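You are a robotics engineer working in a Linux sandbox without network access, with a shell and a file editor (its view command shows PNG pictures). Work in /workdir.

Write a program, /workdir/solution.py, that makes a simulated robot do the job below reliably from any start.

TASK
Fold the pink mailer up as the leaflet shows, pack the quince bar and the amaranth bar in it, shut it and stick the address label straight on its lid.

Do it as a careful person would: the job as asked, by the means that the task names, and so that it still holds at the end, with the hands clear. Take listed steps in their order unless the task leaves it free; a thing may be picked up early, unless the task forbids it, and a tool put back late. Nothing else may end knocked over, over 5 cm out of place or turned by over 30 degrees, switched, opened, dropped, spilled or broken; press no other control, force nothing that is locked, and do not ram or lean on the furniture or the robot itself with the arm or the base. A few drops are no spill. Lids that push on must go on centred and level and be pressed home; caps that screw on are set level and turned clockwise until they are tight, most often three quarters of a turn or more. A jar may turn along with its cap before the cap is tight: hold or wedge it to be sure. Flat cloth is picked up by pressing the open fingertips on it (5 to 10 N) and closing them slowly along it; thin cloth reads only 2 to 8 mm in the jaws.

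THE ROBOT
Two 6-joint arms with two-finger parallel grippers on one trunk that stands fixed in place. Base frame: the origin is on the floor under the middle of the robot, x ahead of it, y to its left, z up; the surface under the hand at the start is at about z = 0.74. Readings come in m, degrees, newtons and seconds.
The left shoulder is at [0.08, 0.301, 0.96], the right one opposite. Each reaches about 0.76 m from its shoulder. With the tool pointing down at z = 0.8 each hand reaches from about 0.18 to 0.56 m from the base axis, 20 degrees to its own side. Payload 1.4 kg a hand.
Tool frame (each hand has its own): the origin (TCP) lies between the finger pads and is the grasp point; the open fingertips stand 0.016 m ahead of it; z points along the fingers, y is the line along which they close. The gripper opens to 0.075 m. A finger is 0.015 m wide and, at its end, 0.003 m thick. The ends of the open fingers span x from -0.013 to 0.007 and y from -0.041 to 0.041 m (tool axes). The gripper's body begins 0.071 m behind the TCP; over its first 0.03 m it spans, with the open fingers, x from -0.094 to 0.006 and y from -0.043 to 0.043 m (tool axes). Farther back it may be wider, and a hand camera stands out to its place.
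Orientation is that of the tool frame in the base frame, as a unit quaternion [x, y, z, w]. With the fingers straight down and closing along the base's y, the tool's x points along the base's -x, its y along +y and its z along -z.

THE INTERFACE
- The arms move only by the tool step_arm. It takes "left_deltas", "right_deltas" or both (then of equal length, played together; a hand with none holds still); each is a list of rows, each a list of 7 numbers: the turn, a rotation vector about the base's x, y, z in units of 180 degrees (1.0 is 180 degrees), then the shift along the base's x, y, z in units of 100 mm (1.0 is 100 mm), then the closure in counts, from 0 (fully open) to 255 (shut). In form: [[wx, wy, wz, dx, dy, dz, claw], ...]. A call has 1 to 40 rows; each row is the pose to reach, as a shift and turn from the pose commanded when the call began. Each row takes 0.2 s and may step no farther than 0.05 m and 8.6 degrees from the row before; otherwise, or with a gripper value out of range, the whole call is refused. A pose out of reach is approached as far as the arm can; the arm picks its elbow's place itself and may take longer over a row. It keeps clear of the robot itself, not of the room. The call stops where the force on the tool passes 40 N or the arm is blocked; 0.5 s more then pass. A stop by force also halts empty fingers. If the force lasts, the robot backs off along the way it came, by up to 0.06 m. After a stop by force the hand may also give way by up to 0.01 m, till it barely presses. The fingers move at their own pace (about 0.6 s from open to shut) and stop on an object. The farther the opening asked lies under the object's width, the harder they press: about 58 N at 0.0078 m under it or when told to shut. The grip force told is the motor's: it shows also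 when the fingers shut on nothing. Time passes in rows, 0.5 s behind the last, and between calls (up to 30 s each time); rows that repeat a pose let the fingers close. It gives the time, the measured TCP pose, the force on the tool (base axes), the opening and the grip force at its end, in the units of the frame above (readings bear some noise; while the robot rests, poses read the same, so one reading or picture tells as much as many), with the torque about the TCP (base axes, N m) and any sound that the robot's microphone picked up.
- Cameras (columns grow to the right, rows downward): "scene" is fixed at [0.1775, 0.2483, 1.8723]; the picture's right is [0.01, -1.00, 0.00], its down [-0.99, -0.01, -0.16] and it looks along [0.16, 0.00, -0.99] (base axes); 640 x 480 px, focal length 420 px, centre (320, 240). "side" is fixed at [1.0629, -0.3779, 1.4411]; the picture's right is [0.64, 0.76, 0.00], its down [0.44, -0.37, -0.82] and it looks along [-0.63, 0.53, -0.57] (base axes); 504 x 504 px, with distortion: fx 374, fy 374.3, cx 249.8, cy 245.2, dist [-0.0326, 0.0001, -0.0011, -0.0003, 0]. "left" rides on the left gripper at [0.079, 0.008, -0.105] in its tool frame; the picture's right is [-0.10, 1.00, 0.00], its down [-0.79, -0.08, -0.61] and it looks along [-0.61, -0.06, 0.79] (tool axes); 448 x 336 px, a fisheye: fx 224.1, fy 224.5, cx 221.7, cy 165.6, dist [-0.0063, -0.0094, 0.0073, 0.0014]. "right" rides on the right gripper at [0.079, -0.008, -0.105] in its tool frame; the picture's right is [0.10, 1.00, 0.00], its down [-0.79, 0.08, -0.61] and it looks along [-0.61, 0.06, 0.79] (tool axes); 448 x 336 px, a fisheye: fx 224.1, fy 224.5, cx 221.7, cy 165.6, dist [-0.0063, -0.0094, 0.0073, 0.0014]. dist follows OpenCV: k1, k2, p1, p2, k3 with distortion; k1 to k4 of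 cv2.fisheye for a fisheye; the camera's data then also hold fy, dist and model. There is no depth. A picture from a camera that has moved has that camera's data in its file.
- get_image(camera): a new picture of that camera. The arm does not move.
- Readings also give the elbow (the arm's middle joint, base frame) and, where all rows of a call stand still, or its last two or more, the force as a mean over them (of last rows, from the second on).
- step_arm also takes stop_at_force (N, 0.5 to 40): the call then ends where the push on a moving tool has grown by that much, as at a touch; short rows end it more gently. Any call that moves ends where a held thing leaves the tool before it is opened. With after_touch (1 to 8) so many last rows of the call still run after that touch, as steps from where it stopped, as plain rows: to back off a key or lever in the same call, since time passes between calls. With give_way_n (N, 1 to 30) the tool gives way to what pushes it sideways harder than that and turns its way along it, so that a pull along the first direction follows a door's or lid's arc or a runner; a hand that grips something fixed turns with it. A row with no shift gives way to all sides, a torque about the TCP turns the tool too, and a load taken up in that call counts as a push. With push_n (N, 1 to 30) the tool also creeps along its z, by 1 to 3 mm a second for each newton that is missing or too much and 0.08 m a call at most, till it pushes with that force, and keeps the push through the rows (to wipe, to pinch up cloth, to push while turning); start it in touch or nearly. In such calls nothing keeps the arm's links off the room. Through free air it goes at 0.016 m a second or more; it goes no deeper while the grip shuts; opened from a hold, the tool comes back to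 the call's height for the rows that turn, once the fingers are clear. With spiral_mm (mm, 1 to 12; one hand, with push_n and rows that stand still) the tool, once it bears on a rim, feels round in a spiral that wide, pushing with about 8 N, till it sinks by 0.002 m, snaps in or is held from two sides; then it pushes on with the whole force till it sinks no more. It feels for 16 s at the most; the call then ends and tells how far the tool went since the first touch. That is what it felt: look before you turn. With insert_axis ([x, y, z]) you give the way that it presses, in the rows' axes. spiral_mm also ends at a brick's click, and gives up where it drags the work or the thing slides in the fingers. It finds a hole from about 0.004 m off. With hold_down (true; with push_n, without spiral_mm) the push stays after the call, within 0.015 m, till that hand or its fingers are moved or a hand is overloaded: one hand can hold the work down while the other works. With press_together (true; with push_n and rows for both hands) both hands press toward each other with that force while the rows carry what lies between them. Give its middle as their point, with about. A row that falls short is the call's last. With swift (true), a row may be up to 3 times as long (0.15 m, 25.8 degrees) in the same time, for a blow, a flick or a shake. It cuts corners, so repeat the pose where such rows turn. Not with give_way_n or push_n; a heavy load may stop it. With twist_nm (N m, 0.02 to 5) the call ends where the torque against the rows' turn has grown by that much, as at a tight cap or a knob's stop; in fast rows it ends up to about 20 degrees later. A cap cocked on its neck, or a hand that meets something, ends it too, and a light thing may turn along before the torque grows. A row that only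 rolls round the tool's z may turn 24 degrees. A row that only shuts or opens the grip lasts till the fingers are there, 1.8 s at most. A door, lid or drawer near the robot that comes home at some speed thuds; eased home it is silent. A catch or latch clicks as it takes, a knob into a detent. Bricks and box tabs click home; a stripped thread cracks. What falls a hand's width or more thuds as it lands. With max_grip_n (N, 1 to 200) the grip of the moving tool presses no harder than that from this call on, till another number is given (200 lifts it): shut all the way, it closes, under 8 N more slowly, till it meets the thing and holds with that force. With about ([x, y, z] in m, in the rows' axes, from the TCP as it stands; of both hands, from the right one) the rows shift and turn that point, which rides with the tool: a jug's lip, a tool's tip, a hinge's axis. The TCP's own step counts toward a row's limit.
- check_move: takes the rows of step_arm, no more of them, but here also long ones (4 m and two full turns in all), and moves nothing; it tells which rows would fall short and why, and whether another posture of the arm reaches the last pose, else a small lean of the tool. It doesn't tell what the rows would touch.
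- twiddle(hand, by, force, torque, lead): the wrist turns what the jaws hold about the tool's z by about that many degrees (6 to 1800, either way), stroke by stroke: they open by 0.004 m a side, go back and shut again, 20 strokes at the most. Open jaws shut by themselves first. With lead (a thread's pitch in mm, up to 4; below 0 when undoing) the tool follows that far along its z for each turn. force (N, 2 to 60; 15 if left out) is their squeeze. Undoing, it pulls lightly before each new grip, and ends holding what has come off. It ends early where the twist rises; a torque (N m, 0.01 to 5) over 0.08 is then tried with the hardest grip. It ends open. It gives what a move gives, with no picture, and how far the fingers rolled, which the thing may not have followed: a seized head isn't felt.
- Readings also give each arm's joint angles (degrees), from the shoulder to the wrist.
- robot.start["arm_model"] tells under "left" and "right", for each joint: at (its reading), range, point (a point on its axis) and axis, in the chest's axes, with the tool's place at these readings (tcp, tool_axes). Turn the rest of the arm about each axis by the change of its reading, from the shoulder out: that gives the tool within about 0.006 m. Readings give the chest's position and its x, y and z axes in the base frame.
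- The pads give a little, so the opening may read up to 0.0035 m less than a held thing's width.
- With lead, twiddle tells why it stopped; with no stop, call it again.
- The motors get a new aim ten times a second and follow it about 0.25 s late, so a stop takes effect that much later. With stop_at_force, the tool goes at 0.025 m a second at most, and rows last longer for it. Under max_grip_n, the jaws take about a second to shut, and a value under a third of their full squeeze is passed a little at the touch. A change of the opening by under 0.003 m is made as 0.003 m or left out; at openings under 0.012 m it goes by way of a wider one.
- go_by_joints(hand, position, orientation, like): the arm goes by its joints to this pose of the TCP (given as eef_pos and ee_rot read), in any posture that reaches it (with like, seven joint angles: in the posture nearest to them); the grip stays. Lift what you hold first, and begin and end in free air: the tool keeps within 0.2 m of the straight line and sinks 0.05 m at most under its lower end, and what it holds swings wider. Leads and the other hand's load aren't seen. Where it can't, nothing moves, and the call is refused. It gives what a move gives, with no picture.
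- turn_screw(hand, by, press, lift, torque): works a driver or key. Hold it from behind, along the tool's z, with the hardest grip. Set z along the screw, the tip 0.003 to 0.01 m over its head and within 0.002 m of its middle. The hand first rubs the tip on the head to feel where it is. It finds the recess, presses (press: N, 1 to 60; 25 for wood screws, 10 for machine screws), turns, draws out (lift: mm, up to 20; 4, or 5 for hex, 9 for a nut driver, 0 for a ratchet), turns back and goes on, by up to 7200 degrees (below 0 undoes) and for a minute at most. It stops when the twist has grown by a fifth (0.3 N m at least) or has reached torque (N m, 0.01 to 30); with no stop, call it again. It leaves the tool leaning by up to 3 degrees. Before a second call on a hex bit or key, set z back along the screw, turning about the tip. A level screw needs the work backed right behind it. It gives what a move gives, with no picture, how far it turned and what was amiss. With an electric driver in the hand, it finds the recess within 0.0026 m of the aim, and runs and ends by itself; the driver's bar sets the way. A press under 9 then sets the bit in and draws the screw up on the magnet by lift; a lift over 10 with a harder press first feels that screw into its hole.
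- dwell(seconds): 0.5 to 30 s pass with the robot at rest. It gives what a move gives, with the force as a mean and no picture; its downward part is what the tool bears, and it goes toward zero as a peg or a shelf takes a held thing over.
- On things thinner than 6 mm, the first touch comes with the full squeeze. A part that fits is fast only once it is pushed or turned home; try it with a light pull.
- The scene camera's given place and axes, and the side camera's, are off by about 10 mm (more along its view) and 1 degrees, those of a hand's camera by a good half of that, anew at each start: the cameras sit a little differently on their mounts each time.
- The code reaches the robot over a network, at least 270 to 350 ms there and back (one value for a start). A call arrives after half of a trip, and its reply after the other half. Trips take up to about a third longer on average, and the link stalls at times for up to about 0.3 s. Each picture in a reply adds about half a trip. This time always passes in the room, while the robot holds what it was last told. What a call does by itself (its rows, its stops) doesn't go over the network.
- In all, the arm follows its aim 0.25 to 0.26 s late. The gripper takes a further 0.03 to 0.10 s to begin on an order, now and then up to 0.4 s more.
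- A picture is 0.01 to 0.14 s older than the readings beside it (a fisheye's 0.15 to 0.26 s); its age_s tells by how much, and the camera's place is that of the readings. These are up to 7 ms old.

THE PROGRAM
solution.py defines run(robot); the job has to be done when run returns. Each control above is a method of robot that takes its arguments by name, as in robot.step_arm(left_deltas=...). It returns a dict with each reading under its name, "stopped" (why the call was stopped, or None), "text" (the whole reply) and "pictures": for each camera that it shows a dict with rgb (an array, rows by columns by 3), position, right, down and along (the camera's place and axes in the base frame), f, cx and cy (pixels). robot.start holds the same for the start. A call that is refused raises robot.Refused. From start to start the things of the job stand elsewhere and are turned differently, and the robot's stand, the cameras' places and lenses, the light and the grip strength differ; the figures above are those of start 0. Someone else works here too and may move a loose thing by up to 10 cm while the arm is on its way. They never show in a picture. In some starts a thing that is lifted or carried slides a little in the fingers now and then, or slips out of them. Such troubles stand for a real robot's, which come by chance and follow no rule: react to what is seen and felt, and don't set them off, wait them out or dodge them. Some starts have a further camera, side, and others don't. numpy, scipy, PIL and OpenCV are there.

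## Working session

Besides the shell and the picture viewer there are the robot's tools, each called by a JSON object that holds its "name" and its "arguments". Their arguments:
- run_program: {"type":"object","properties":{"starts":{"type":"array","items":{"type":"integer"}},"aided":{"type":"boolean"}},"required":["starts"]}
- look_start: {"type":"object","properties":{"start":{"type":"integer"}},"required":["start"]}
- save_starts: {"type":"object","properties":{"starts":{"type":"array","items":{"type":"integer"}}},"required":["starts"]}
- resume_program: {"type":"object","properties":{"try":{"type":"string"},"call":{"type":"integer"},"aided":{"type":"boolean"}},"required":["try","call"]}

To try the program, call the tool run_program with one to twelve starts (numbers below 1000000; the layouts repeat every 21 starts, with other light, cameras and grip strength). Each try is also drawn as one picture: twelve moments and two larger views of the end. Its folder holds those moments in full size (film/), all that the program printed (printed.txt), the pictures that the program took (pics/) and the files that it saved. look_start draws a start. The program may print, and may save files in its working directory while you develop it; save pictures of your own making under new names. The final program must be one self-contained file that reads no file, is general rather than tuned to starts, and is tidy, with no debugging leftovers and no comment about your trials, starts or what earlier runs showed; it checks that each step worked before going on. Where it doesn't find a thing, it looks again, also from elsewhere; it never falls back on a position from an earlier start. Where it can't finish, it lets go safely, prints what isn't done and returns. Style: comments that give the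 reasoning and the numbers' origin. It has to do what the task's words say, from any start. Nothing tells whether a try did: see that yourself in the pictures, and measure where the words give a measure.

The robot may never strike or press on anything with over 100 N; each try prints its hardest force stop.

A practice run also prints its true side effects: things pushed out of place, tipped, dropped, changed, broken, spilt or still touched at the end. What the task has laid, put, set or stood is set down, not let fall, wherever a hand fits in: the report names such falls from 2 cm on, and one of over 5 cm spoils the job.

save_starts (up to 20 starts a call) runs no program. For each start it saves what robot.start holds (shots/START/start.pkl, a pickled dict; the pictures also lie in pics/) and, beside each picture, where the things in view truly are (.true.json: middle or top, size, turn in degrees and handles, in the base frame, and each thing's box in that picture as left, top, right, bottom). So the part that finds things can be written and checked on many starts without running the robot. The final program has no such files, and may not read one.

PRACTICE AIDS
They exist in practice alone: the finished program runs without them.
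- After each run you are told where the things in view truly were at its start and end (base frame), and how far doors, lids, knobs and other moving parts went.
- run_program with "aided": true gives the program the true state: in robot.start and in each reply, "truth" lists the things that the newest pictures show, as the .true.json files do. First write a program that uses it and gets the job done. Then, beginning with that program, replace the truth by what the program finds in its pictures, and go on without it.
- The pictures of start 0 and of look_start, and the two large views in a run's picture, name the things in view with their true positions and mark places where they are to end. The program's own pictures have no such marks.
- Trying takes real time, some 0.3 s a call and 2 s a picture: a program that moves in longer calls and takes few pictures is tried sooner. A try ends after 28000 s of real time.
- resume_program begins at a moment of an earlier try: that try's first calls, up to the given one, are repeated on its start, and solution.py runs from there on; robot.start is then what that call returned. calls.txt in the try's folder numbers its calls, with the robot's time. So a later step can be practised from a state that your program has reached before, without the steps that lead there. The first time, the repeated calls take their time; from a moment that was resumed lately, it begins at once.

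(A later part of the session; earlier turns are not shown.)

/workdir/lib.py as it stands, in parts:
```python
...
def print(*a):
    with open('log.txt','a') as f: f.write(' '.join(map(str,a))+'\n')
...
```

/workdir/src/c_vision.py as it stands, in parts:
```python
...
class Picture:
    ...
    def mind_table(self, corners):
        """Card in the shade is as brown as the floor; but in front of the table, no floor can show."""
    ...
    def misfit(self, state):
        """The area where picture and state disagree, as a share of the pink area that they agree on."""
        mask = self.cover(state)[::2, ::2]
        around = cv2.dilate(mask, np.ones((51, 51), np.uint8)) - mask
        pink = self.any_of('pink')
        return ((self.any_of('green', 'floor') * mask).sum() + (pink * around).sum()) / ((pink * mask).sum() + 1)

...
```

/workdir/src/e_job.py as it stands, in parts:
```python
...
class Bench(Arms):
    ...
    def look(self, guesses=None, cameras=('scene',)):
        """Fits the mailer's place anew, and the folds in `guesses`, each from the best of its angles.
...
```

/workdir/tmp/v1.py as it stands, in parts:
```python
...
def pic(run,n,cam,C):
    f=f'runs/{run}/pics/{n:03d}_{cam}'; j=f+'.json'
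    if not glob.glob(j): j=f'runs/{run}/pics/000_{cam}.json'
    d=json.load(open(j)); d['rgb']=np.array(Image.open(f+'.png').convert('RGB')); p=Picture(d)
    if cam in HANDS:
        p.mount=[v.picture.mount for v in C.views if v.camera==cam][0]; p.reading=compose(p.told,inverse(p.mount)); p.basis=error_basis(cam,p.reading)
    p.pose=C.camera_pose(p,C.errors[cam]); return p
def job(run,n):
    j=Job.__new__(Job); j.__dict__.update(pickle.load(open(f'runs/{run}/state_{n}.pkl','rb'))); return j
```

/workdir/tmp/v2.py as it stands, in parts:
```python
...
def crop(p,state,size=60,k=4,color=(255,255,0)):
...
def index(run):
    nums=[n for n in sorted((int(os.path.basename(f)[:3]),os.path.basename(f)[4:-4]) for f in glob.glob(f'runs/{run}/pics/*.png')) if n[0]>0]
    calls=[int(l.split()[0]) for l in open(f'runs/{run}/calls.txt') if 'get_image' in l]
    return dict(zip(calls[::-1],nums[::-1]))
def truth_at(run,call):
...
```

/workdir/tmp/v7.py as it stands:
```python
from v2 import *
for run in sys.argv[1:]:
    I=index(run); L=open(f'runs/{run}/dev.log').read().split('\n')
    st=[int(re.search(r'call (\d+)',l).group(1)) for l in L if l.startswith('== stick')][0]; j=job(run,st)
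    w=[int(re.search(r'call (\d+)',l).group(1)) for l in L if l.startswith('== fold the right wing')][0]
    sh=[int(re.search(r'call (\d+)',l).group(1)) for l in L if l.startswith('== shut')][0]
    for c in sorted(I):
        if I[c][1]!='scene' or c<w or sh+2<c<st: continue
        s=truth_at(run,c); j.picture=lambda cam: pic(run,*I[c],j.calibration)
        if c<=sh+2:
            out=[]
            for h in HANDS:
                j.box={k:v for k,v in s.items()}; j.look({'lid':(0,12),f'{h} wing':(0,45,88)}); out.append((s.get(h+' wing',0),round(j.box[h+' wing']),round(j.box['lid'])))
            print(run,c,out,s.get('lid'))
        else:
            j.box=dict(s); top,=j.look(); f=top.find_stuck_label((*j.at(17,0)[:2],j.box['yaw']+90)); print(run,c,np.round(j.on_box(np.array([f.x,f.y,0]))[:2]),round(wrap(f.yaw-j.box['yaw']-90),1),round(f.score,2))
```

```bash
cd /workdir && cat src/f_fold.py
```

```text
    # ------------------------------------------------------------------ ways of touching the mailer

    def pad(self, x, y, z, axes, push=None):
        """With the jaws 60 mm apart, the lower finger's pad at (x, y) and its end z over the table.

        The pads grip card far better than the fingers' backs do, so a pad can lift a flap by its edge.
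        """
        to_pad = -np.sign(axes[2, 1]) * axes[:, 1] * 0.03
        return Aim(self.at(x, y, z) + Z * (lowest(axes, 60) + to_pad[2]) - to_pad, axes, 60, push)

    def straddling(self, side, outward, back=30):
        """Tool axes with the jaws across a side wall, leaning back from the lid and out from the box."""
        return rotation(self.along(0, side) * outward) @ self.tilted(90, back, 270)

    def pin(self, hand, x, y, z=3):
        """Holds the mailer down with the shut fingertips: it is so light that it would slide or tip."""
        self.go(hand, self.to(x, y, z), Aim(push=-17 * Z), speed=0.03)

    def against_wall(self, wall, x, radius, angles, force=4, axes=None, off=4.5):
        """Waypoints on the outside of the front or back wall as it turns through these angles."""
        out = 1 if wall == 'back' else -1
        return [self.to(x, out * (51.5 + radius * c + off * s), 1.5 + radius * s - off * c, axes,
                        push=self.along(0, -out * s, c) * force) for c, s in map(cos_sin, angles)]

    def overfold(self, hand, wall, x, radius):
        """Presses a wall on to about 150 degrees, where its ears meet the side flaps, and lets it set."""
        for angle, force in ((150, 8), (152, 12), (152, 16)):
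            self.go(hand, *self.against_wall(wall, x, radius, [angle], force), speed=0.04)
            _, y, z = self.on_box(self.tip(hand))
            out = (y if wall == 'back' else -y) - 51.5
            if np.degrees(np.arctan2(z - 1.5, out) + np.arcsin(4.5 / np.hypot(out, z - 1.5))) > 151:
                break
        self.wait(7)

    def round_lid(self):
        """The left hand's way from its side to the open box, over the wing if the lid stands between."""
        axes = self.tilted(0, 12, 180)
        way = [self.to(-150, 110, 200, axes), self.to(-140, -25, 195, axes)]
        return way if self.box['yaw'] > -65 else [self.to(-170, -30, 170, axes)]

    def pinch(self, hand, aim, thickness, push=ZERO):
        """Comes down over a wall with the jaws open and shuts them on it."""
        self.go(hand, aim, SHUT, STILL, Aim(push=push), speed=0.08)
        if abs(self.width(hand) - thickness) > 0.35 * thickness + 0.8:
            raise Trouble('the jaws have not closed on the wall')

    def carry(self, station):
        """Takes the open mailer by its front wall to a station, with a new grip where the wrist runs out."""
        station = self.on_table(station)
        for _ in range(5):
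            if not self.off_station(station):
                return
            start = self.place()
            places = np.linspace(start, (*station[:2], start[2] + wrap(station[2] - start[2])), 16)
            options = []
            # The right hand has the first choice, as the standing lid is not in its way.
            for hand, tilt, camera in itertools.product((RIGHT, LEFT), (10, -10, 25, -25, 40), (0, 180)):
                # Leaning back by 3 degrees keeps the wrist off the tuck flap.
                held = (np.array([0.02 * SIGN[hand], -0.0515, 0.048]),
                        rotation(3 * X) @ lean(90 + 90 * SIGN[hand], tilt, camera))
                way = list(itertools.takewhile(lambda pose: self.reachable(hand, *pose) and self.reachable(
                    hand, pose[0] + 0.07 * Z, pose[1], 4), (compose(standing(*place), held) for place in places)))
                options.append((len(way) / (1 if hand == RIGHT else 3), hand, way))
            _, hand, way = max(options, key=lambda option: option[0])
            if len(way) < 2:
                raise Trouble('the front wall is out of reach')
            (tip, axes), (last_tip, last_axes) = way[0], way[-1]
            entry = [Aim(tip + self.along(0.03 * SIGN[hand], -0.04, 0.06), axes, 44)]
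            if hand == LEFT:
                entry = self.round_lid() + entry
            self.go(hand, *self.swing(hand, entry[0]), *entry[1:], Aim(tip - 0.035 * axes[:, 2]), speed=0.18)
            self.pinch(hand, Aim(tip), 2.5)
            self.go(hand, *(Aim(tip + 0.005 * Z, axes) for tip, axes in way), Aim(last_tip), speed=0.08)
            self.box.update(zip(PLACE, places[len(way) - 1]))
            self.go(hand, Aim(gap=36), STILL, Aim(last_tip - 0.035 * last_axes[:, 2]),
                    Aim(last_tip + self.along(0.03 * SIGN[hand], -0.04, 0.06)),
                    *self.round_lid()[::-1] if hand == LEFT else [], speed=0.12)
            self.park()
            self.look()
        raise Trouble('the mailer does not come to its station')

    # ----------------------------------------------------------------- leaflet 2: front and back wall

    def start_folds(self):
        """Gets the front and the back wall off the table, so that a finger fits under them.

        Pushed end on by a pad, base and front wall rise as one strut about the back crease. With a
        finger under the raised front wall, pressing the base down again then breaks the front crease.
        """
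        for _ in range(3):
            self.look({'base': (0, 17), 'front': (0, 22), 'back': (0, 17)})
            if self.box['front'] > 13 and self.box['back'] > 10:
                return
            pinning, pushing, inward = self.tilted(-75, 25, 180), self.tilted(90, 6, 180), self.along(0, 1)
            rest = CARD + lowest(pinning) * 1000
            self.move({LEFT: self.swing(LEFT, self.to(-25, 75, 100, pinning, 0)) + [self.to(-25, 75, rest + 8)],
                       RIGHT: self.swing(RIGHT, self.pad(-30, -130, 90, pushing)) + [self.pad(-30, -130, 6, pushing)]},
                      speed=0.2)
            self.move({LEFT: [self.to(-25, 75, rest - 1), Aim(push=-17 * Z)],
                       RIGHT: [self.pad(-30, -130, 0, pushing), Aim(push=-9 * Z)]}, speed=0.012)
            # The front edge is 170 mm from the back crease; the pad is aimed 3 mm into it with 10 N.
            self.move({LEFT: [Aim(push=-17 * Z - 6 * inward)],
                       RIGHT: [self.pad(-30, -115.5, 0, pushing, 3 * inward - 9 * Z), Aim(push=10 * inward - 9 * Z),
                               Aim(push=10 * inward - 2 * Z), STILL]}, speed=0.03)
            # On the way up, the hand leans about the pad's normal to stay within the wrist's range.
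            self.go(RIGHT, *(self.pad(-30, 51.5 - 167 * c, 167 * s, rotation(-18 * s * inward) @ pushing,
                                      10 * (inward * c - Z * s))
                             for c, s in map(cos_sin, (1, *range(4, 53, 4)))), speed=0.12)
            self.wait(2)
            self.move({LEFT: [Aim(push=-17 * Z)], RIGHT: [RELAX, self.shifted(RIGHT, -0.035 * inward)]}, speed=0.08)
            self.go(RIGHT, self.to(30, -132, 70), self.to(30, -130, 18, self.tilted(86, 40, 180), 0),
                    self.to(30, -88, 18))
            self.go(LEFT, RELAX, self.shifted(LEFT, 0.08 * Z), self.to(45, 12, 85, self.tilted(-70, 25, 180)))
            self.pin(LEFT, 45, 12)
            self.go(RIGHT, *self.against_wall('front', 30, 50, span(25, 48)), speed=0.08)
            self.go(RIGHT, *self.against_wall('front', 30, 50, span(48, 20), 0), self.to(30, -128, 20),
                    self.to(30, -135, 110), speed=0.12)
            self.go(LEFT, RELAX, self.to(30, 30, 110), self.to(10, 150, 160), speed=0.15)
            self.park()
        raise Trouble('the walls do not come off the table')

    def raise_back(self):
        """Works a finger under the lid's far end and in toward the back crease, and folds that over."""
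        for _ in range(3):
            self.look({'base': (0, 17), 'front': (22,), 'back': (17, 45, 80)})
            if self.box['back'] > 62:
                return
            self.move({RIGHT: self.swing(RIGHT, self.to(-40, -110, 135, self.tilted(80, 47, 170), 0))
                       + [self.to(-40, -62, 95), self.to(-40, -36, 14)],
                       LEFT: self.swing(LEFT, self.to(0, 320, 140, self.tilted(-55, 62, 205), 0))
                       + [self.to(0, 300, 28, self.tilted(-68, 66, 195))]}, speed=0.18)
            self.pin(RIGHT, -40, -32, 5)
            self.go(LEFT, self.to(0, 250, 28), *(
                self.against_wall('back', 0, radius, [angle], 200 / radius)[0]
                for angle, radius in ((20, 205), (28, 195), (40, 160), (52, 135), (58, 95), (64, 52))))
            # The hand rears up as the lid comes over, to keep its body off the card.
            steeper = self.tilted(-76, 55, 192)
            self.go(LEFT, *self.against_wall('back', 0, 52, span(68, 85)),
                    *self.against_wall('back', 0, 52, [92], axes=steeper),
                    *self.against_wall('back', 0, 52, [100, *span(108, 135)], axes=self.tilted(-85, 42, 190)),
                    speed=0.08)
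            self.overfold(LEFT, 'back', 0, 52)
            self.go(LEFT, *self.against_wall('back', 0, 52, span(135, 100), 0),
                    *self.against_wall('back', 0, 52, [80], 0, steeper), self.to(10, 130, 45), self.to(10, 160, 80))
            self.move({LEFT: [self.to(-20, 230, 150)],
                       RIGHT: [RELAX, self.to(-40, -45, 50), self.to(-20, -130, 120)]}, speed=0.15)
            self.park()
        raise Trouble('the back wall does not stand')

    def raise_front(self):
        for _ in range(3):
            self.look({'front': (22, 50, 80), 'back': (80,)})
            if self.box['front'] > 62:
                return
            # The left hand comes over the standing lid to hold the base next to the back wall.
            over = [self.to(-80, 140, 255, self.tilted(-35, 30, 160), 0), self.to(-45, 5, 255),
                    self.to(-28, 0, 130, self.tilted(-40, 6, 180))]
            self.move({LEFT: self.swing(LEFT, over[0]) + over[1:] + [self.to(-28, 22, 14)],
                       RIGHT: self.swing(RIGHT, self.to(40, -130, 100, self.tilted(88, 41, 175), 0))
                       + [self.to(40, -127, 14)]}, speed=0.16)
            self.pin(LEFT, -28, 24)
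            self.go(RIGHT, self.to(35, -100, 14), *self.against_wall('front', 35, 48, span(25, 133)), speed=0.08)
            self.overfold(RIGHT, 'front', 35, 48)
            self.go(RIGHT, *self.against_wall('front', 35, 48, span(133, 70), 0), self.to(35, -110, 50),
                    self.to(35, -130, 120))
            self.go(LEFT, RELAX, self.to(-28, 10, 100), over[2], over[1]._replace(axes=over[0].axes), over[0],
                    speed=0.15)
            self.park()
        raise Trouble('the front wall does not stand')

    # -------------------------------------------------------------------------------- leaflet 3: ears

    def turn_in_ears(self, hand):
        """Folds this hand's two ears over and lets them set, while the other hand pins the base."""
        side, other = SIGN[hand], OTHER[hand]

        def against_ear(wall, angle, off=4.5, force=3):
            # Past 100 degrees, the ear's push leans its wall out again, to about 63 degrees.
            lean_out = self.box[wall] + (63 - self.box[wall]) * np.clip(angle / 40 - 2.5, 0, 1)
            ear = f'{hand} {wall} ear'
            origin, axes = panel_poses({**self.box, ear: angle, wall: lean_out})[ear]
            azimuth = 180 - 30 * np.clip(angle / 110, 0, 1)
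            return Aim(origin + axes @ (side * 121, 72 if wall == 'back' else -72, -off) / 1000,
                       self.tilted(azimuth, 48, azimuth + 90, side), push=axes[:, 2] * force)

        def backed(aim, distance):
            return Aim(aim.tip - distance * aim.axes[:, 2], aim.axes)

        self.move({other: self.swing(other, self.to(-55 * side, -50, 130, self.straddling(-side, 8, 20), 0))
                   + [self.to(-38 * side, -14, 14)],
                   hand: self.swing(hand, self.to(170 * side, -92, 100, self.tilted(180, 48, 270, side), 0))},
                  speed=0.2)
        self.pin(other, -36 * side, -12)
        for wall, farthest in (('front', 140), ('back', 154)):
            start, end = against_ear(wall, 0, 30, 0), against_ear(wall, 60, 10, 0)
            if wall == 'back':
                self.go(hand, self.to(190 * side, -20, 60), self.to(180 * side, 92, 60, start.axes), speed=0.15)
            self.go(hand, backed(start, 0.04), start, speed=0.15)
            self.go(hand, *(against_ear(wall, angle) for angle in span(0, farthest, 12)), speed=0.08)
            self.wait(5)
            self.go(hand, *(against_ear(wall, angle, force=0) for angle in span(farthest, 80, 15)),
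                    Aim(end.tip), Aim(backed(end, 0.05).tip))
            self.box.update({f'{hand} {wall} ear': 88, wall: 68})

    def square_back(self, hand):
        """Sets the back wall upright again: leaning over 8 degrees, its ear blocks the side wall."""
        side = SIGN[hand]
        high, flat = self.tilted(180, 48, 270, side), self.tilted(180, 60, 270, side)
        # The finger comes in low, under the wing.
        self.go(hand, self.to(185 * side, 40, 75, high, 0), self.to(165 * side, 84, 40, flat),
                self.to(130 * side, 84, 26), self.to(78 * side, 84, 25), speed=0.15)
        self.go(hand, *self.against_wall('back', 78 * side, 28, (65, 80, 94)), speed=0.05)
        self.go(hand, self.to(78 * side, 72, 25, push=ZERO), self.to(130 * side, 76, 26), self.to(165 * side, 84, 40),
                self.to(185 * side, 40, 85, high), speed=0.15)
        self.box['back'] = 86

    def square_front(self, hand):
        side = SIGN[hand]
        self.go(hand, self.to(185 * side, -20, 75), self.to(150 * side, -85, 60, self.tilted(176, 48, 268, side)),
                self.to(80 * side, -85, 38), speed=0.15)
        self.go(hand, *self.against_wall('front', 80 * side, 40, (70, 80, 94), 3, off=10), speed=0.05)
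        self.go(hand, *self.against_wall('front', 80 * side, 40, [70], 0, off=10), self.to(80 * side, -85, 38),
                self.to(170 * side, -85, 75), speed=0.15)
        self.box['front'] = 86

    def fold_ears(self):
        self.look({'front': (78,), 'back': (78,)})
        self.carry(FOR_SIDES)
        self.turn_in_ears(RIGHT)
        self.go(LEFT, RELAX, self.to(-55, -50, 130), speed=0.15)
        self.turn_in_ears(LEFT)
        self.square_back(LEFT)
        self.square_front(LEFT)
        self.move({LEFT: [self.to(-190, -70, 130)],
                   RIGHT: [RELAX, self.to(55, -50, 130), self.to(190, -50, 140)]}, speed=0.15)
        self.park()

    # ------------------------------------------------------------------- leaflet 4 and 5: side walls

    def lift_side_flap(self, hand):
        """Breaks the flap's creases with a pad on its edge, so that its end stays off the table."""
        side, other = SIGN[hand], OTHER[hand]
        axes = self.straddling(side, 6, 15)

        def edge(x, z, inward=0, down=0):
            return self.pad(side * x, -30, z, axes, self.along(-side * inward, 0, -down))

        # Pushed end on with 6 N, the 68 mm inner wall rises about the double crease at x = 160.
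        holding = self.aim[other].push
        self.go(hand, *self.swing(hand, edge(240, 90)), edge(240, 6), speed=0.2)
        self.go(hand, edge(240, 0), edge(240, 0, 0, 5), speed=0.012)
        self.move({hand: [edge(228, 0, 3, 5), edge(228, 0, 6, 5), edge(228, 0, 6, 2), STILL],
                   other: [Aim(push=holding + self.along(3 * side, 0))]}, speed=0.03)
        arc = ((3, 6), (10, 6), (17, 5), (25, 4), (35, 4), (45, 3), (55, 3), (64, 3))
        self.go(hand, *(edge(*(68 * np.array(cos_sin(angle)) + (160, 0)), *force * np.array(cos_sin(angle)))
                        for angle, force in arc), speed=0.05)
        self.wait(4)
        self.move({hand: [edge(238, 55)], other: [Aim(push=holding)]})
        # The pad then gets under the raised end and pushes on, which breaks the crease at the base too.
        self.go(hand, edge(240, 5), speed=0.15)
        self.go(hand, *(edge(x, z, 2) for x, z in (
            (222, 5), (212, 13), (200, 29), (188, 48), (160, 72), (130, 90), (95, 100))), speed=0.06)
        self.wait(3)
        self.go(hand, edge(140, 90), edge(215, 80), edge(225, 125), speed=0.12)

    def roll_side(self, hand):
        """The outer finger stands the wall up, and the inner one rolls the inner wall over the ears."""
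        side = SIGN[hand]

        def inner_finger(x, z, outward, gap, inward=0, down=0):
            c, s = cos_sin(outward)
            return self.to(side * (x + gap / 2 * c), -14, z - gap / 2 * s, self.straddling(side, outward), gap,
                           self.along(-side * inward, 0, -down))

        def on_inner_wall(angle, radius, outward, gap):
            c, s = cos_sin(angle)           # over the horizontal, about the wall's top at (86, 69)
            return inner_finger(86 - radius * c + 3 * s, 69 + radius * s + 3 * c, outward, gap, 4 * s, 4 * c)

        self.go(hand, inner_finger(228, 120, 36, 0), inner_finger(220, 54, 36, 0), inner_finger(185, 48, 48, 0),
                speed=0.12)
        self.go(hand, *(inner_finger(*step, 1) for step in (
            (165, 52, 48, 0), (150, 64, 48, 15), (132, 76, 48, 35), (110, 82, 50, 50), (85, 84, 50, 50))), speed=0.06)
        self.go(hand, inner_finger(62, 84, 50, 52, 3, 1), on_inner_wall(20, 42, 45, 68), speed=0.06)
        for steps in (((0, 42, 32, 58), (-15, 42, 24, 52), (-30, 42, 15, 46)), ((-45, 42, 8, 38), (-58, 44, 0, 32))):
            self.go(hand, *(on_inner_wall(*step) for step in steps), speed=0.06)

    def seat_side(self, hand):
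        """Squeezes the double wall flat and drags its tab down into the slot; tells whether it clicked."""
        side = SIGN[hand]
        self.heard = ''
        self.go(hand, self.to(77 * side, -8, 30, self.straddling(side, 0), 34, ZERO), self.to(77 * side, -8, 16),
                speed=0.05)
        for grip in (12, 18):
            # A hard squeeze low down takes the tab over the floor; three plies of card read 8.5 mm.
            self.go(hand, self.to(84 * side, -8, 17, gap=0), STILL, STILL, speed=0.03, max_grip_n=200)
            if not 6 < self.width(hand) < 12:
                break
            self.go(hand, Aim(gap=22), STILL, self.to(83 * side, -8, 28), speed=0.03)
            self.go(hand, self.to(84 * side, -8, 28, gap=0), STILL, STILL, STILL, max_grip_n=grip)
            with suppress(Trouble):         # a tab that is not yet over its slot stands firm on the floor
                self.go(hand, self.to(84 * side, -8, 20, push=-12 * Z), STILL, speed=0.008, stop_at_force=30)
            self.go(hand, self.to(84 * side, -8, 22, gap=22, push=ZERO), speed=0.05, max_grip_n=200)
            if 'click' in self.heard:
                break
        self.go(hand, Aim(gap=28, push=ZERO), self.to(85 * side, -40, 90), max_grip_n=200)
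        if 'click' not in self.heard:
            return False
        # The tab clicks 8 degrees short of square; a press on the wall's top takes it all the way down.
        self.go(hand, self.to(84 * side, -6, 84, gap=0), STILL)
        self.go(hand, self.to(83 * side, -4, 72), Aim(push=-13 * Z), STILL, RELAX, self.to(85 * side, -10, 92), speed=0.03)
        return True

    def fold_side(self, hand):
        side, other = SIGN[hand], OTHER[hand]
        self.look({f'{hand} outer': (0, 30, 60), f'{hand} top': (0, 40), f'{hand} inner': (0, 40)})
        self.carry(FOR_SIDES)
        # A fingertip on the base would not withstand the side pushes; a pinch of the front wall does.
        self.go(other, *self.swing(other, self.to(-60 * side, -62, 125, self.tilted(0, 46, 180, side), 44)),
                self.to(-38 * side, -54, 85), speed=0.2)
        self.pinch(other, self.to(-38 * side, -52, 50), 2.5, -12 * Z)
        for attempt in range(4):
            if attempt:
                self.go(hand, self.to(190 * side, -30, 115), speed=0.12)
                self.square_back(hand)
                self.go(hand, self.to(215 * side, 0, 115), speed=0.12)
            if attempt % 2 == 0:
                self.lift_side_flap(hand)
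            self.roll_side(hand)
            if self.seat_side(hand):
                break
        else:
            raise Trouble(f'the tab of the {hand} wall does not click home')
        self.box.update({f'{hand} {name}': 90 for name in ('outer', 'top', 'inner', 'front ear', 'back ear')},
                        front=89, back=89)
        self.go(hand, self.to(130 * side, -40, 130), self.to(190 * side, -35, 140, self.straddling(side, 15, 15)),
                speed=0.15)
        self.go(other, RELAX, Aim(gap=36), STILL, self.to(-38 * side, -54, 85), self.to(-90 * side, -62, 125),
                self.to(-180 * side, -50, 140, self.tilted(0, 20, 180, side)), speed=0.15)
        self.park()
```

```bash
cd /workdir && cat src/g_finish.py
```

```text
    # ------------------------------------------------------------------------------------- packing

    def pack(self, name):
        """Lays a bar along the box, in its middle: the wings and the tuck flap need the room around."""
        floor = CARD + sum(BARS[other][0] for other in self.packed)
        self.look({'lid': (0,)})
        self.carry(FOR_PACKING)
        self.take_bar(name, self.set_aside(name, 0.27), True)
        way = self.round_lid() + [self.to(-40, -15, 110), self.to(0, -6, 90), self.to(0, -3, floor + 26)]
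        self.go(LEFT, self.shifted(LEFT, 0.1 * Z), *way, speed=0.15)
        self.go(LEFT, self.to(0, -3, floor + 6), speed=0.02)
        # At 54 mm the fingers are just off the bar, and still clear of the walls.
        self.go(LEFT, Aim(gap=54), STILL, *way[:-3:-1], STILL, speed=0.15, max_grip_n=200)
        seen = self.picture(LEFT).find_bar(name, self.at(0, 0), 0.05, floor)
        self.go(LEFT, *way[-3::-1], speed=0.18)
        self.park()
        if seen.score < 0.3:
            raise Trouble(f'the {name} is not in the mailer')
        self.packed.append(name)

    # -------------------------------------------------------------------------- leaflet 6 and 7: lid

    def turn_in_wing(self, hand):
        """Folds a wing over, with the second finger behind the lid, while the other hand holds the box."""
        side, other = SIGN[hand], OTHER[hand]
        holding, axes = self.straddling(side, 0), self.tilted(180, 60, 0, side)
        grip = self.to(-85 * side, -26, 52, holding)
        above = [self.to(-100 * side, -32, 125, holding, 40), Aim(grip.tip - 0.04 * holding[:, 2])]
        lid_back = lid_outside(np.clip(self.box['lid'], -5, 15), 50)[0][0]

        def against_wing(angle, force=0):
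            radius, (c, s) = np.interp(angle, (110, 150), (44, 50)), cos_sin(angle)
            x, y = 77 + radius * c + 2 * s, lid_back - 2 - radius * s + 3 * c
            gap = max(lid_back - 0.5 - y, 0)        # the rear finger stays at the lid's back
            return self.to(side * x, y + gap / 2, 120, axes, gap, self.along(-side * s, -c) * force)

        self.move({other: self.swing(other, above[0]) + above[1:],
                   hand: self.swing(hand, self.to(185 * side, 20, 135, axes, 0))}, speed=0.2)
        self.pinch(other, grip, 8.6, -5 * Z)
        self.go(hand, self.to(175 * side, 72, 125), self.to(121 * side, 72, 120), speed=0.15)
        # Until the wing lies between the jaws, the wrist bears the push, and gives by some 20 mm.
        for angles, force in ((span(0, 60, 10), 6), (span(70, 110, 10), 3), (span(118, 154), 0)):
            self.go(hand, *(against_wing(angle, force) for angle in angles), speed=0.04)
        self.wait(7)
        self.go(hand, *map(against_wing, span(154, 70, 12)), self.to(185 * side, 20, 135), speed=0.08)
        self.go(other, RELAX, Aim(gap=40), STILL, *above[::-1], self.to(-200 * side, -50, 140), speed=0.12)
        self.park()

    def fold_wing(self, hand):
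        for _ in range(4):
            self.look({'lid': (0, 12), f'{hand} wing': (0, 45, 88)})
            if self.box[f'{hand} wing'] > 65:
                self.box[f'{hand} wing'] = 88
                return
            self.carry(FOR_LID)
            self.turn_in_wing(hand)
        raise Trouble(f'the {hand} wing does not stay folded')

    def across(self, y, z, roll, force=0, gap=0):
        """The left fingertips at (y, z) on the lid's way, leaning `roll` degrees off it, pushing to the back."""
        axes = rotation(self.along(roll, 0)) @ self.tilted(0, 30, 180)
        return self.to(28, y, z, axes, gap, self.along(0, force))

    def over_lid(self, aim):
        """The left hand's way in to an aim: from its own side, over the lid and its flap."""
        _, y, z = self.on_box(aim.tip)
        return [self.to(-150, y, z + 30, aim.axes, aim.gap), self.to(0, y, z + 30), aim]

    def crease_lid(self, lid, tuck):
        """A push on the tuck flap shuts the lid, and then bends the flap down over the front wall."""
        def on_tuck(lid, tuck, roll, off=4.5):
            return self.across(*lid_outside(lid, 44, tuck, off)[0], roll)

        self.box['tuck'] = 28
        way = self.over_lid(on_tuck(lid, tuck, 0, 30))
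        self.go(LEFT, *self.swing(LEFT, way[0]), *way[1:], speed=0.18)
        self.go(LEFT, *(on_tuck(angle, tuck, 0) for angle in span(lid, 70)), on_tuck(84, tuck + 5, 15),
                on_tuck(90, 25, 30), speed=0.07)
        # The flap meets the wall at about 50 degrees.
        self.go(LEFT, on_tuck(90, 44, 35)._replace(push=self.along(0, 3, -3)), STILL, speed=0.04)
        self.wait(5)
        self.go(LEFT, on_tuck(90, 25, 30), on_tuck(70, 25, 15), on_tuck(45, 25, 0, 15), self.to(-150, -80, 205), speed=0.1)

    def crease_tuck(self, lid, tuck):
        """Pushes the flap's edge toward the lid's hinge: folded to 130 degrees, it comes to rest at 77."""
        def on_edge(lid, tuck, force=0, beyond=0):
            # The edge lies 15 mm up the finger's tapering back, which the roll keeps square to the push.
            roll = np.interp(tuck, (30, 135), (8, 28))
            c, s = cos_sin(roll)
            y, z = lid_outside(lid, 61, tuck, 0)[0]
            return self.across(y + 15 * s - 10 * c + beyond, z - 15 * c - 10 * s, roll, force)

        way = self.over_lid(on_edge(lid, tuck, 0, -20))
        self.go(LEFT, *self.swing(LEFT, way[0]), *way[1:], speed=0.18)
        # A level start meets the edge at the right height, even if the hand is 10 mm short of it.
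        self.go(LEFT, on_edge(lid, tuck, 3, 12), speed=0.03)
        for fold in span(tuck + 35, 132, 20):
            self.go(LEFT, on_edge(35, fold, 4), speed=0.03)
        self.wait(7)
        self.go(LEFT, on_edge(38, 105), on_edge(40, 75, 0, -15), speed=0.06)
        self.go(LEFT, self.shifted(LEFT, 0.06 * Z), self.to(-150, -80, 205), speed=0.15)

    def tuck_in(self, lid, tuck):
        """Pinched over its crease to 108 degrees or more, the flap's edge comes down inside the box."""
        def fingers_at(front, rear, force=0):
            y, z = rear - front
            return self.across(*(front + rear) / 2, np.degrees(np.arctan2(z, y)), force, np.hypot(y, z))

        def on_both(lid, tuck, force, off=1.5, radius=42):
            # The rear finger leaves the lid 7 mm of room to rise, so that the edge passes over the front wall.
            return fingers_at(lid_outside(lid, radius, tuck, off)[0],
                              lid_outside(lid, 99.5 - radius, off=off + 7)[0], force)

        near = on_both(lid, tuck, 0, 17.5, 26)
        way = self.over_lid(near._replace(tip=near.tip - 0.045 * near.axes[:, 2]))
        self.go(LEFT, *self.swing(LEFT, way[0]), *way[1:], speed=0.18)
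        self.go(LEFT, near, on_both(lid, tuck, 0, 5.5, 38), speed=0.06)
        for step in ((lid - 2, tuck + 18, 3), (38, 127, 4), (50, 127, 3), (63, 122, 2)):
            self.go(LEFT, on_both(*step), speed=0.03)
        self.go(LEFT, fingers_at(np.array([-62, 77]), lid_outside(64, 60, off=1.5)[0]),
                fingers_at(np.array([-72, 62]), lid_outside(80, 60, off=1.5)[0]), speed=0.03)
        self.go(LEFT, self.shifted(LEFT, 0.07 * Z), speed=0.05)

    def press_lid(self):
        """Only the flap's friction keeps the lid shut, so its crease is given time to set."""
        self.go(LEFT, *self.swing(LEFT, self.to(0, -28, 140, self.tilted(0, 15, 180), 0)), speed=0.15)
        self.go(LEFT, self.to(0, -30, 95), self.to(0, -30, LID_TOP), speed=0.03)
        self.go(LEFT, Aim(push=-14 * Z), STILL)
        self.wait(12)
        self.go(LEFT, self.to(0, -30, 82, push=ZERO), speed=0.02)
        self.go(LEFT, self.to(0, -30, 140), self.to(-110, -30, 170))

    def shut_lid(self):
        """Creases the lid and its tuck flap and steers the flap in, each as far as a look shows it is needed."""
        def guesses():
            return {'lid': (0, 20, 38, 55, 76)} | ({'tuck': (0, 25, 55, 88)} if 'tuck' in self.box else {})

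        self.look(guesses())
        for _ in range(8):
            # From above, a lid that has sprung up looks much like a shut one; from the side it does not.
            self.go(RIGHT, *self.swing(RIGHT, self.to(190, 10, 130, self.tilted(180, 30, 270), 0)), STILL, speed=0.18)
            _, side_view = self.look(guesses(), ('scene', RIGHT))
            lid, tuck = self.box['lid'], self.box.get('tuck', 0)
            # A shut lid hides behind the far wall and reads 87 degrees; one that is ajar reads 81 at the most.
            if lid > 68 and fit_mailer([side_view], {**self.box, 'lid': 76, 'tuck': 92}, (*PLACE, 'lid'))['lid'] > 84:
                self.box.update(lid=90, tuck=90)
                return self.park()
            # The right hand holds the box down by its right wall's top, leaning out of the wing's way.
            self.go(RIGHT, self.to(130, -20, 115, self.straddling(1, 32, 25)), self.to(100, 0, 80),
                    self.to(83.5, 0, 80), speed=0.12)
            self.go(RIGHT, self.to(83, 0, 73), Aim(push=-17 * Z), speed=0.02)
            if lid > 68:
                self.press_lid()
            elif lid < 28 or tuck < 16:
                self.crease_lid(lid, tuck)
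            elif tuck < 62:
                self.crease_tuck(lid, tuck)
            else:
                self.tuck_in(lid, tuck)
                self.press_lid()
            self.go(RIGHT, RELAX, self.to(130, 0, 115))
            self.park(LEFT)
        raise Trouble('the lid does not stay shut')

    # ------------------------------------------------------------------------------ leaflet 8: label

    @staticmethod
    def label_aim(label, pitch, camera_side, bend, gap, shift=ZERO):
        """The lower finger 12 mm under the label's free end, with that end bent up by `bend` degrees.

        The end stands out 24 mm over the feeder's peel bar, and bends there.
        """
        into = toward(label.yaw)
        axes = lean(label.yaw, 90 - pitch, label.yaw + 90 * camera_side)
        upward = into * cos_sin(pitch)[1] + Z * cos_sin(pitch)[0]
        end = -16 * into + 24 * (Z * cos_sin(bend)[1] - into * cos_sin(bend)[0])
        return Aim(np.array([label.x, label.y, FEEDER_TOP]) + (end + 12 * axes[:, 2] + gap / 2 * upward + shift) / 1000,
                   axes, gap)

    def label_grip(self, label):
        """The side for the camera and the flattest pitch of the fingers that the arm allows."""
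        behind = -22 * toward(label.yaw)
        for camera_side, pitch in itertools.product((-1, 1), range(40, 76, 5)):
            if all(self.reachable(RIGHT, *self.label_aim(label, pitch, camera_side, 0, 52, behind + up * Z)[:2], 5)
                   for up in (-6, 30, 70)):
                return pitch, camera_side
        raise Trouble('the label lies out of reach')

    def turn_box(self):
        """Turns the shut box some 25 degrees to the left, with a push at the front wall's right end."""
        axes = self.tilted(120, 25, 300)
        self.go(RIGHT, *self.swing(RIGHT, self.to(75, -80, 110, axes, 0)), self.to(75, -72, 25), speed=0.2)
        self.go(RIGHT, self.to(77, -50, 25), self.to(86, -8, 25), self.to(95, -30, 25), self.to(110, -50, 110), speed=0.05)
        self.park()
        self.box['yaw'] += 22
        self.look()

    def peel_label(self, label):
        """Takes the label by its free end."""
        for _ in range(4):
            pitch, camera_side = self.label_grip(label)
            # Off to the side, the camera sees the whole label past the fingers.
            view = self.label_aim(label, pitch, camera_side, 0, 52, 55 * Z - 22 * toward(label.yaw))
            aside = view._replace(tip=view.tip - 0.035 * view.axes[:, 0])
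            self.go(RIGHT, *self.swing(RIGHT, aside if self.reachable(RIGHT, *aside[:2], 2) else view), STILL, speed=0.2)
            seen = self.picture(RIGHT).find_label(label, 0.13, 30)
            if seen.score < 0.6:
                raise Trouble('the label is no longer where it was')
            settled = np.hypot(seen.x - label.x, seen.y - label.y) < 0.015 and abs(wrap(seen.yaw - label.yaw)) < 5
            label = seen
            if settled:
                break

        def aim(bend, gap, shift=ZERO):
            return self.label_aim(label, pitch, camera_side, bend, gap, shift)

        behind = -22 * toward(label.yaw)
        self.go(RIGHT, aim(0, 52, behind + 45 * Z), aim(0, 52, behind - 6 * Z), speed=0.12)
        self.go(RIGHT, aim(0, 52, -6 * Z), STILL, speed=0.04)
        # The pad lifts the end without sliding on its glue, and stays put while the upper finger closes.
        self.held_label = camera_side
        with suppress(Trouble):             # the glue has the finger by now, so a stop is no reason to let go
            self.go(RIGHT, *(aim(bend, 52) for bend in span(0, 0.7 * pitch, 12)), STILL,
                    *(aim(0.7 * pitch, gap) for gap in (40, 28, 16, 8, 0)), speed=0.03)
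        self.go(RIGHT, aim(0.7 * pitch, 0), STILL, STILL, speed=0.03)
        back = -0.03 * self.aim[RIGHT].axes[:, 2]
        self.go(RIGHT, self.shifted(RIGHT, back), self.shifted(RIGHT, 1.5 * back + 0.09 * Z), STILL, speed=0.04)
        if self.picture(RIGHT).find_label(label, 0.02, 10).score > 0.75:
            self.held_label = None
            raise Trouble('the label has stayed on the feeder')

    def press_label(self, y):
        self.go(LEFT, RELAX, self.shifted(LEFT, 0.015 * Z), self.to(17, y, LID_TOP + 15), self.to(17, y, LID_TOP + 5))
        self.go(LEFT, self.to(17, y, LID_TOP), Aim(push=-6 * Z), STILL, speed=0.02)

    def lay_label(self):
        """Lays the label across the lid, 17 mm right of its middle as the leaflet shows, and presses it on."""
        axes = self.tilted(90, 45, 90 + 90 * self.held_label)

        def laying(slope, up=0):
            # The far end comes down at y = 40. The free 53 mm then sink flat; 15 mm stay along the fingers.
            c, s = cos_sin(slope)
            return self.to(17, 40 - 53.3 * c - 10.4, LID_TOP + 53.3 * s + 10.4 + up, axes, 0)

        self.move({RIGHT: self.swing(RIGHT, laying(45, 45)),
                   LEFT: self.swing(LEFT, self.to(-110, 65, 160, self.tilted(-30, 38, 150), 0))}, speed=0.15)
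        self.go(RIGHT, laying(45, 12), STILL)
        self.go(RIGHT, *map(laying, span(45, 0)), STILL, speed=0.03)
        # The left hand holds the label down while the right one draws its finger off the glue.
        self.go(LEFT, self.to(7, 32, LID_TOP + 20))
        self.press_label(24)
        self.go(RIGHT, self.shifted(RIGHT, 0.002 * Z, gap=14), STILL, self.shifted(RIGHT, self.along(0, -0.03, 0.001)),
                speed=0.03)
        self.go(RIGHT, self.to(57, -75, 130), self.to(150, -60, 150))
        for y in (0, -18, -32, 34):
            self.press_label(y)
        self.go(LEFT, RELAX, self.shifted(LEFT, 0.03 * Z), self.to(-110, 0, 170), speed=0.12)
        self.park()

    def stick_label(self):
        for _ in range(3):
            top, = self.look()
            stuck = top.find_stuck_label((*self.at(17, 0)[:2], self.box['yaw'] + 90))
            if stuck.score > 0.5:
                askew = abs(wrap(stuck.yaw - self.box['yaw'] - 90))
                if askew > 8:
                    print(f'The label sticks {askew:.0f} degrees askew.')
                return
            if self.held_label is None:
                self.find_label()
                if self.label_grip(self.label)[1] > 0 and self.box['yaw'] < -66:
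                    self.turn_box()         # with its camera on the left, the wrist cannot roll far enough
                self.peel_label(self.label)
            self.lay_label()
        raise Trouble('the label is not on the lid')


def run(robot):
    job = Job(robot)
    steps = [('find the blank', job.survey), ('set the bars aside', job.clear_table),
             ('bring the blank within reach', job.bring_blank), ('start the folds', job.start_folds),
             ('raise the back wall', job.raise_back), ('raise the front wall', job.raise_front),
             ('fold the ears', job.fold_ears)]
    steps += [(f'fold the {hand} side wall', partial(job.fold_side, hand)) for hand in HANDS]
    steps += [(f'pack the {name}', partial(job.pack, name)) for name in BARS]
    steps += [(f'fold the {hand} wing', partial(job.fold_wing, hand)) for hand in (RIGHT, LEFT)]
    steps += [('shut the lid', job.shut_lid), ('stick the label on', job.stick_label),
              ('check that the lid has stayed shut', job.shut_lid)]
    for number, (name, step) in enumerate(steps):
        if not job.attempt(name, step):
            print('Not done: ' + '; '.join(name for name, _ in steps[number:]))
            return
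    print('The mailer is folded, packed, shut and labelled.')
```

```bash
cd /workdir && cat tmp/v2.py && cat wrapper.py dev.py && cat lg.sh cl.sh && ls runs/096_start3 | head -20 && python tmp/v7.py 096_start3 2>&1 | tail -20
```

```text
import sys,re,os; sys.path.insert(0,'/workdir/tmp')
from v1 import *
def looks(run):
    """(call, camera, picture number, truth so far) for each picture taken"""
    nums=sorted((int(os.path.basename(f)[:3]),os.path.basename(f)[4:-4]) for f in glob.glob(f'runs/{run}/pics/*.png'))
    calls=[l.split() for l in open(f'runs/{run}/calls.txt')]
    return nums
def crop(p,state,size=60,k=4,color=(255,255,0)):
    c=p.project(box_pose(state)[0]+0.04*Z).astype(int); im=np.array(p.lens['rgb']).copy()
    x0,y0=max(c[0]-size,0),max(c[1]-size,0)
    im=cv2.resize(im[y0:y0+2*size,x0:x0+2*size],None,fx=k,fy=k,interpolation=cv2.INTER_CUBIC)
    m=np.zeros_like(im); 
    for name,col in (('pink',(255,0,255)),('green',(0,160,0)),('floor',(160,80,0))):
        m[cv2.resize(p.colour[name][y0:y0+2*size,x0:x0+2*size].astype(np.uint8),None,fx=k,fy=k,interpolation=cv2.INTER_NEAREST)>0]=col
    cov=p.cover(state)[2*y0:2*y0+4*size,2*x0:2*x0+4*size]; cov=cv2.resize(cov,im.shape[1::-1],interpolation=cv2.INTER_NEAREST)
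    cs,_=cv2.findContours(cov,cv2.RETR_LIST,cv2.CHAIN_APPROX_NONE); cv2.drawContours(m,cs,-1,color,1)
    return np.vstack([im,m])
def index(run):
    nums=[n for n in sorted((int(os.path.basename(f)[:3]),os.path.basename(f)[4:-4]) for f in glob.glob(f'runs/{run}/pics/*.png')) if n[0]>0]
    calls=[int(l.split()[0]) for l in open(f'runs/{run}/calls.txt') if 'get_image' in l]
    return dict(zip(calls[::-1],nums[::-1]))
def truth_at(run,call):
    T={}
    for l in open(f'runs/{run}/dev.log'):
        m=re.match(r'(\d+) \d+s ',l)
        if not m: continue
        if int(m.group(1))>call: break
        for k,v in re.findall(r'(\w+)=(\([^)]*\)|-?\d+)',l): T[k]=eval(v)
    L={'front':'front','back':'back','lid':'lid','tuck':'tuck'}
    for h in 'LR':
        n='left' if h=='L' else 'right'
        L.update({h+'O':n+' outer',h+'T':n+' top',h+'I':n+' inner',h+'FE':n+' front ear',h+'BE':n+' back ear',h+'W':n+' wing'})
    s={L[k]:v for k,v in T.items() if k in L}; s.update(x=T['box'][0]/1000,y=T['box'][1]/1000,yaw=T['box'][2]); return s
"""development wrapper"""
import sys, os, pickle, inspect, importlib, time, traceback
sys.path.insert(0,'/workdir')
import numpy as np, cv2
import main as M; importlib.reload(M)
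import dev; importlib.reload(dev)
def run(robot): dev.run(robot)
"""logging around main.py: dev.log, pictures, job states for resume"""
import sys, os, pickle, inspect, time, traceback, json, glob
import numpy as np, cv2, main as M
from main import *
CFG=json.load(open('/workdir/cfg.json'))
NAMES={'front wall':'front','back wall':'back','lid':'lid','tuck flap':'tuck'}
for h in HANDS: NAMES.update({f'{h} outer wall':f'{h} outer',f'{h} wall top':f'{h} top',f'{h} inner wall':f'{h} inner',f'{h} front ear':f'{h} front ear',f'{h} back ear':f'{h} back ear',f'{h} lid wing':f'{h} wing'})
SHORT=lambda n: ''.join(w[0] for w in n.split()).upper() if ' ' in n else n
def where():
    return [(f.function,f.lineno) for f in inspect.stack(0) if f.filename.endswith('main.py') and f.function not in ('move','go','picture','wait','attempt','run','<lambda>','<listcomp>','<genexpr>')]
class Spy:
    def __init__(s,r):
        s.r=r; s.Refused=r.Refused; s.start=r.start; s.n=CFG.get('call',0); s.log=open('dev.log','w'); s.T={}; s.shown={}; s.t=r.start['time']; s.take(r.start); s.job=None
    def say(s,*a): print(*a,file=s.log,flush=True)
    def take(s,d):
        s.t=d.get('time',s.t)
        for t in d.get('truth') or []:
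            n=t['name']
            if n=='pink mailer': s.T['box']=(round(t['centre'][0]*1000),round(t['centre'][1]*1000),round(t['yaw']))+((f"tilt{t['tilt']}",) if t.get('tilt') else ())
            elif n[12:] in NAMES: s.T[NAMES[n[12:]]]=round(t['now'])
            elif n in BARS or n=='address label': s.T[n.split()[0] if n in BARS else 'label']=tuple(round(c*1000) for c in t['centre'])+(round(t['yaw']),)+((f"tilt{t['tilt']}",) if t.get('tilt') else ())
    def changes(s):
        out=[]
        for k,v in s.T.items():
            o=s.shown.get(k)
            big=o is None or (abs(v-o)>2 if not isinstance(v,tuple) else len(v)!=len(o) or any(abs(a-b)>1 if not isinstance(a,str) else a!=b for a,b in zip(v,o)))
            if big:
                if not(o is None and v==0): out.append(f'{SHORT(k)}={v}'.replace(' ',''))
                s.shown[k]=v
        return ' '.join(out)
    def __getattr__(s,name):
        def call(**kw):
            w=where(); tag='<'.join(f'{a}:{b}' if i==0 else a for i,(a,b) in enumerate(w[:2]))
            try: d=getattr(s.r,name)(**kw)
            except s.Refused as e: s.say('REFUSED',tag,e); raise
            s.n+=1; s.take(d); x=[]
            if name=='step_arm':
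                for h in HANDS:
                    if h+'_deltas' in kw:
                        j=s.job; old=j.reply; j.reply=d; p=j.tip(h); j.reply=old
                        x.append(h[0].upper()+str(np.round(j.on_box(p) if j.box else p*1000).astype(int).tolist()).replace(' ','')+f"w{d[h+'_width']*1000:.0f}f{np.linalg.norm(d[h+'_wrist_force']):.0f}")
            elif name=='get_image': x.append(kw['camera'])
            if d.get('stopped'): x.append('STOP '+str(d['stopped']))
            if d.get('heard'): x.append('HEARD '+str(d['heard']))
            if 'out of reach' in d['text']: x.append('REACH')
            s.say(s.n,f'{s.t:.0f}s',tag,*x,s.changes())
            if name=='get_image' and CFG.get('keep',True): s.last=d['pictures'][kw['camera']]
            return d
        return call
class Dev(Job):
    def look(s,guesses=None,*k):
        P=super().look(guesses,*k); r=s.robot; T=r.T
        if CFG.get('off') and k: s.box.update(zip('xy',s.at(*CFG['off'])))
        r.say('   look',{SHORT(k):round(v*1000) if k in 'xy' else round(v) for k,v in s.box.items() if k in PLACE or k in (guesses or {})},'true',T.get('box'),{SHORT(k):T.get(k) for k in guesses or {}}); return P
    def calibrate(s,n):
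        super().calibrate(n); r=s.robot
        r.say('   calibrated',[round(float(s.box[k]*m),1) for k,m in zip(PLACE,(1000,1000,1))],'true',r.T.get('box'),'views',len(s.calibration.views))
    def search(s,what,*a):
        f=super().search(what,*a); s.robot.say('   found',what,np.round(np.multiply(f,(1000,1000,1,100))).tolist()); return f
    def back_off(s):
        s.robot.say('   BACK OFF'); super().back_off()
    def attempt(s,name,step,tries=4):
        r=s.robot
        if s.skip and not name.startswith(s.skip): return True
        if s.until: return False
        s.skip=None
        st={k:v for k,v in s.__dict__.items() if k not in ('robot','reply','skip','until')}
        pickle.dump(st,open(f'state_{r.n}.pkl','wb')); r.say(f'== {name} (call {r.n})'); t=time.process_time()
        def logged():
            try: step()
            except Trouble as e: r.say('   TROUBLE',e,where()[:1],traceback.extract_tb(e.__traceback__)[-1].lineno); raise
        ok=super().attempt(name,logged,CFG.get('tries',tries))
        s.until=bool(CFG.get('until')) and name.startswith(CFG['until'])
        return ok
def run(robot):
    spy=Spy(robot)
    def make(r):
        j=Dev(spy); spy.job=j; j.skip=CFG.get('step'); j.until=False
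        if CFG.get('try'):
            j.__dict__.update(pickle.load(open(f"/workdir/runs/{CFG['try']}/state_{CFG['call']}.pkl",'rb')))
        j.box.update(CFG.get('box',{})); return j
    M.Job=make
    try:
        if CFG.get('exp'):
            import importlib, exp; importlib.reload(exp); getattr(exp,CFG['exp'])(make(spy))
        else: M.run(spy)
    except Exception: spy.say(traceback.format_exc()); raise
    finally: M.Job=Job
#!/bin/sh
# lg.sh run start [from-pattern] [width]
f=$(ls -d /workdir/runs/$1_start$2)/dev.log
sed -n "/${3:-==}/,\$p" $f | grep -v "^[0-9]* [0-9]*s \(calibrate\|park\|search\|look\)[^=]*$" | cut -c1-${4:-190}
#!/bin/sh
# compact log: cl.sh run start from [until]
./lg.sh $1 $2 "$3" 230 | sed "/${4:-ZZZZ}/,\$d" | grep -v "back_off\|settle" | sed "s/quince=([^)]*)//; s/amaranth=([^)]*)//; s/^[0-9]* [0-9]*s //; s/<[a-z_]*//; s/'//g; s/{x: /{/; s/ y: / /; s/yaw: //; s/^\([a-z_]*\):[0-9]*/\1/; s/  */ /g" | awk '{k=$1; if(k==p && k!="look"){$1=""}; p=k; printf "%s|", $0; if(k=="look"||k=="==")printf "\n"}'; echo
calls.txt
dev.log
film
film.png
pics
printed.txt
solution.py
state_0.pkl
state_128.pkl
state_157.pkl
state_169.pkl
state_180.pkl
state_224.pkl
state_254.pkl
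state_284.pkl
state_29.pkl
state_303.pkl
state_315.pkl
state_333.pkl
state_344.pkl
096_start3 316 [(0, 0, 0), (0, 88, 0)] -1
096_start3 323 [(0, 4, 0), (0, 88, -1)] -1
096_start3 334 [(0, 7, 1), (91, 88, 2)] -1
096_start3 345 [(91, 92, 1), (87, 88, 2)] -1
096_start3 400 [ 44. -13.] -2.6 -0.36
096_start3 401 [ 13. -12.] -2.7 -0.37
096_start3 430 [20.  9.] 1.3 0.99
096_start3 432 [20.  9.] 0.6 0.99
```

```bash
cd /workdir && cat tmp/v1.py | head -30; cat > tmp/v8.py <<'E'
from v2 import *
run='096_start3'; I=index(run); j=job(run,315)
ims=[]
for c in (316,323,334):
    s=truth_at(run,c); p=pic(run,*I[c],j.calibration); p.mind_table(j.table)
    j.picture=lambda cam: pic(run,*I[c],j.calibration)
    j.box=dict(s); j.look({'lid':(0,12),'right wing':(0,45,88)})
    print(c,s, j.box, [round(p.misfit({**j.box,'right wing':a}),3) for a in (0,45,88)])
    ims.append(crop(p,j.box,50,4))
cv2.imwrite('tmp/o.png',np.hstack(ims)[...,::-1])
E
python tmp/v8.py
```

```text
import sys,pickle,glob,json,re; sys.path.insert(0,'/workdir')
from main import *
from PIL import Image
def pic(run,n,cam,C):
    f=f'runs/{run}/pics/{n:03d}_{cam}'; j=f+'.json'
    if not glob.glob(j): j=f'runs/{run}/pics/000_{cam}.json'
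    d=json.load(open(j)); d['rgb']=np.array(Image.open(f+'.png').convert('RGB')); p=Picture(d)
    if cam in HANDS:
        p.mount=[v.picture.mount for v in C.views if v.camera==cam][0]; p.reading=compose(p.told,inverse(p.mount)); p.basis=error_basis(cam,p.reading)
    p.pose=C.camera_pose(p,C.errors[cam]); return p
def job(run,n):
    j=Job.__new__(Job); j.__dict__.update(pickle.load(open(f'runs/{run}/state_{n}.pkl','rb'))); return j
316 {'back': 88, 'front': 91, 'left top': 95, 'right back ear': 90, 'left back ear': 91, 'lid': -1, 'right front ear': 89, 'left front ear': 90, 'left inner': 84, 'left outer': 90, 'right outer': 90, 'right top': 94, 'right inner': 85, 'x': 0.4, 'y': 0.078, 'yaw': -39} {'back': 88, 'front': 91, 'left top': 95, 'right back ear': 90, 'left back ear': 91, 'lid': 0, 'right front ear': 89, 'left front ear': 90, 'left inner': 84, 'left outer': 90, 'right outer': 90, 'right top': 94, 'right inner': 85, 'x': np.float64(0.4065362115476296), 'y': np.float64(0.08223574050462858), 'yaw': np.float64(-38.10557485069551), 'base': 0, 'right wing': 88} [np.float32(0.082), np.float32(0.074), np.float32(0.064)]
323 {'back': 88, 'front': 91, 'left top': 95, 'right back ear': 90, 'left back ear': 91, 'lid': -1, 'right front ear': 89, 'left front ear': 90, 'left inner': 84, 'left outer': 90, 'right outer': 90, 'right top': 94, 'right inner': 85, 'x': 0.392, 'y': 0.063, 'yaw': -82} {'back': 88, 'front': 91, 'left top': 95, 'right back ear': 90, 'left back ear': 91, 'lid': np.float64(-0.6853636772397349), 'right front ear': 89, 'left front ear': 90, 'left inner': 84, 'left outer': 90, 'right outer': 90, 'right top': 94, 'right inner': 85, 'x': np.float64(0.39819301295840676), 'y': np.float64(0.06572141943160725), 'yaw': np.float64(-80.81562382321412), 'base': 0,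 'right wing': np.float64(88.0)} [np.float32(0.064), np.float32(0.081), np.float32(0.06)]
334 {'back': 88, 'front': 91, 'left top': 95, 'right back ear': 90, 'left back ear': 91, 'lid': -1, 'right front ear': 89, 'left front ear': 90, 'left inner': 84, 'left outer': 90, 'right outer': 90, 'right top': 94, 'right inner': 85, 'right wing': 91, 'x': 0.39, 'y': 0.064, 'yaw': -82} {'back': 88, 'front': 91, 'left top': 95, 'right back ear': 90, 'left back ear': 91, 'lid': np.float64(2.3969036183135604), 'right front ear': 89, 'left front ear': 90, 'left inner': 84, 'left outer': 90, 'right outer': 90, 'right top': 94, 'right inner': 85, 'right wing': np.float64(88.0), 'x': np.float64(0.3965057197749885), 'y': np.float64(0.0662639590331904), 'yaw': np.float64(-80.90720520982502), 'base': 0} [np.float32(0.068), np.float32(0.057), np.float32(0.031)]
```

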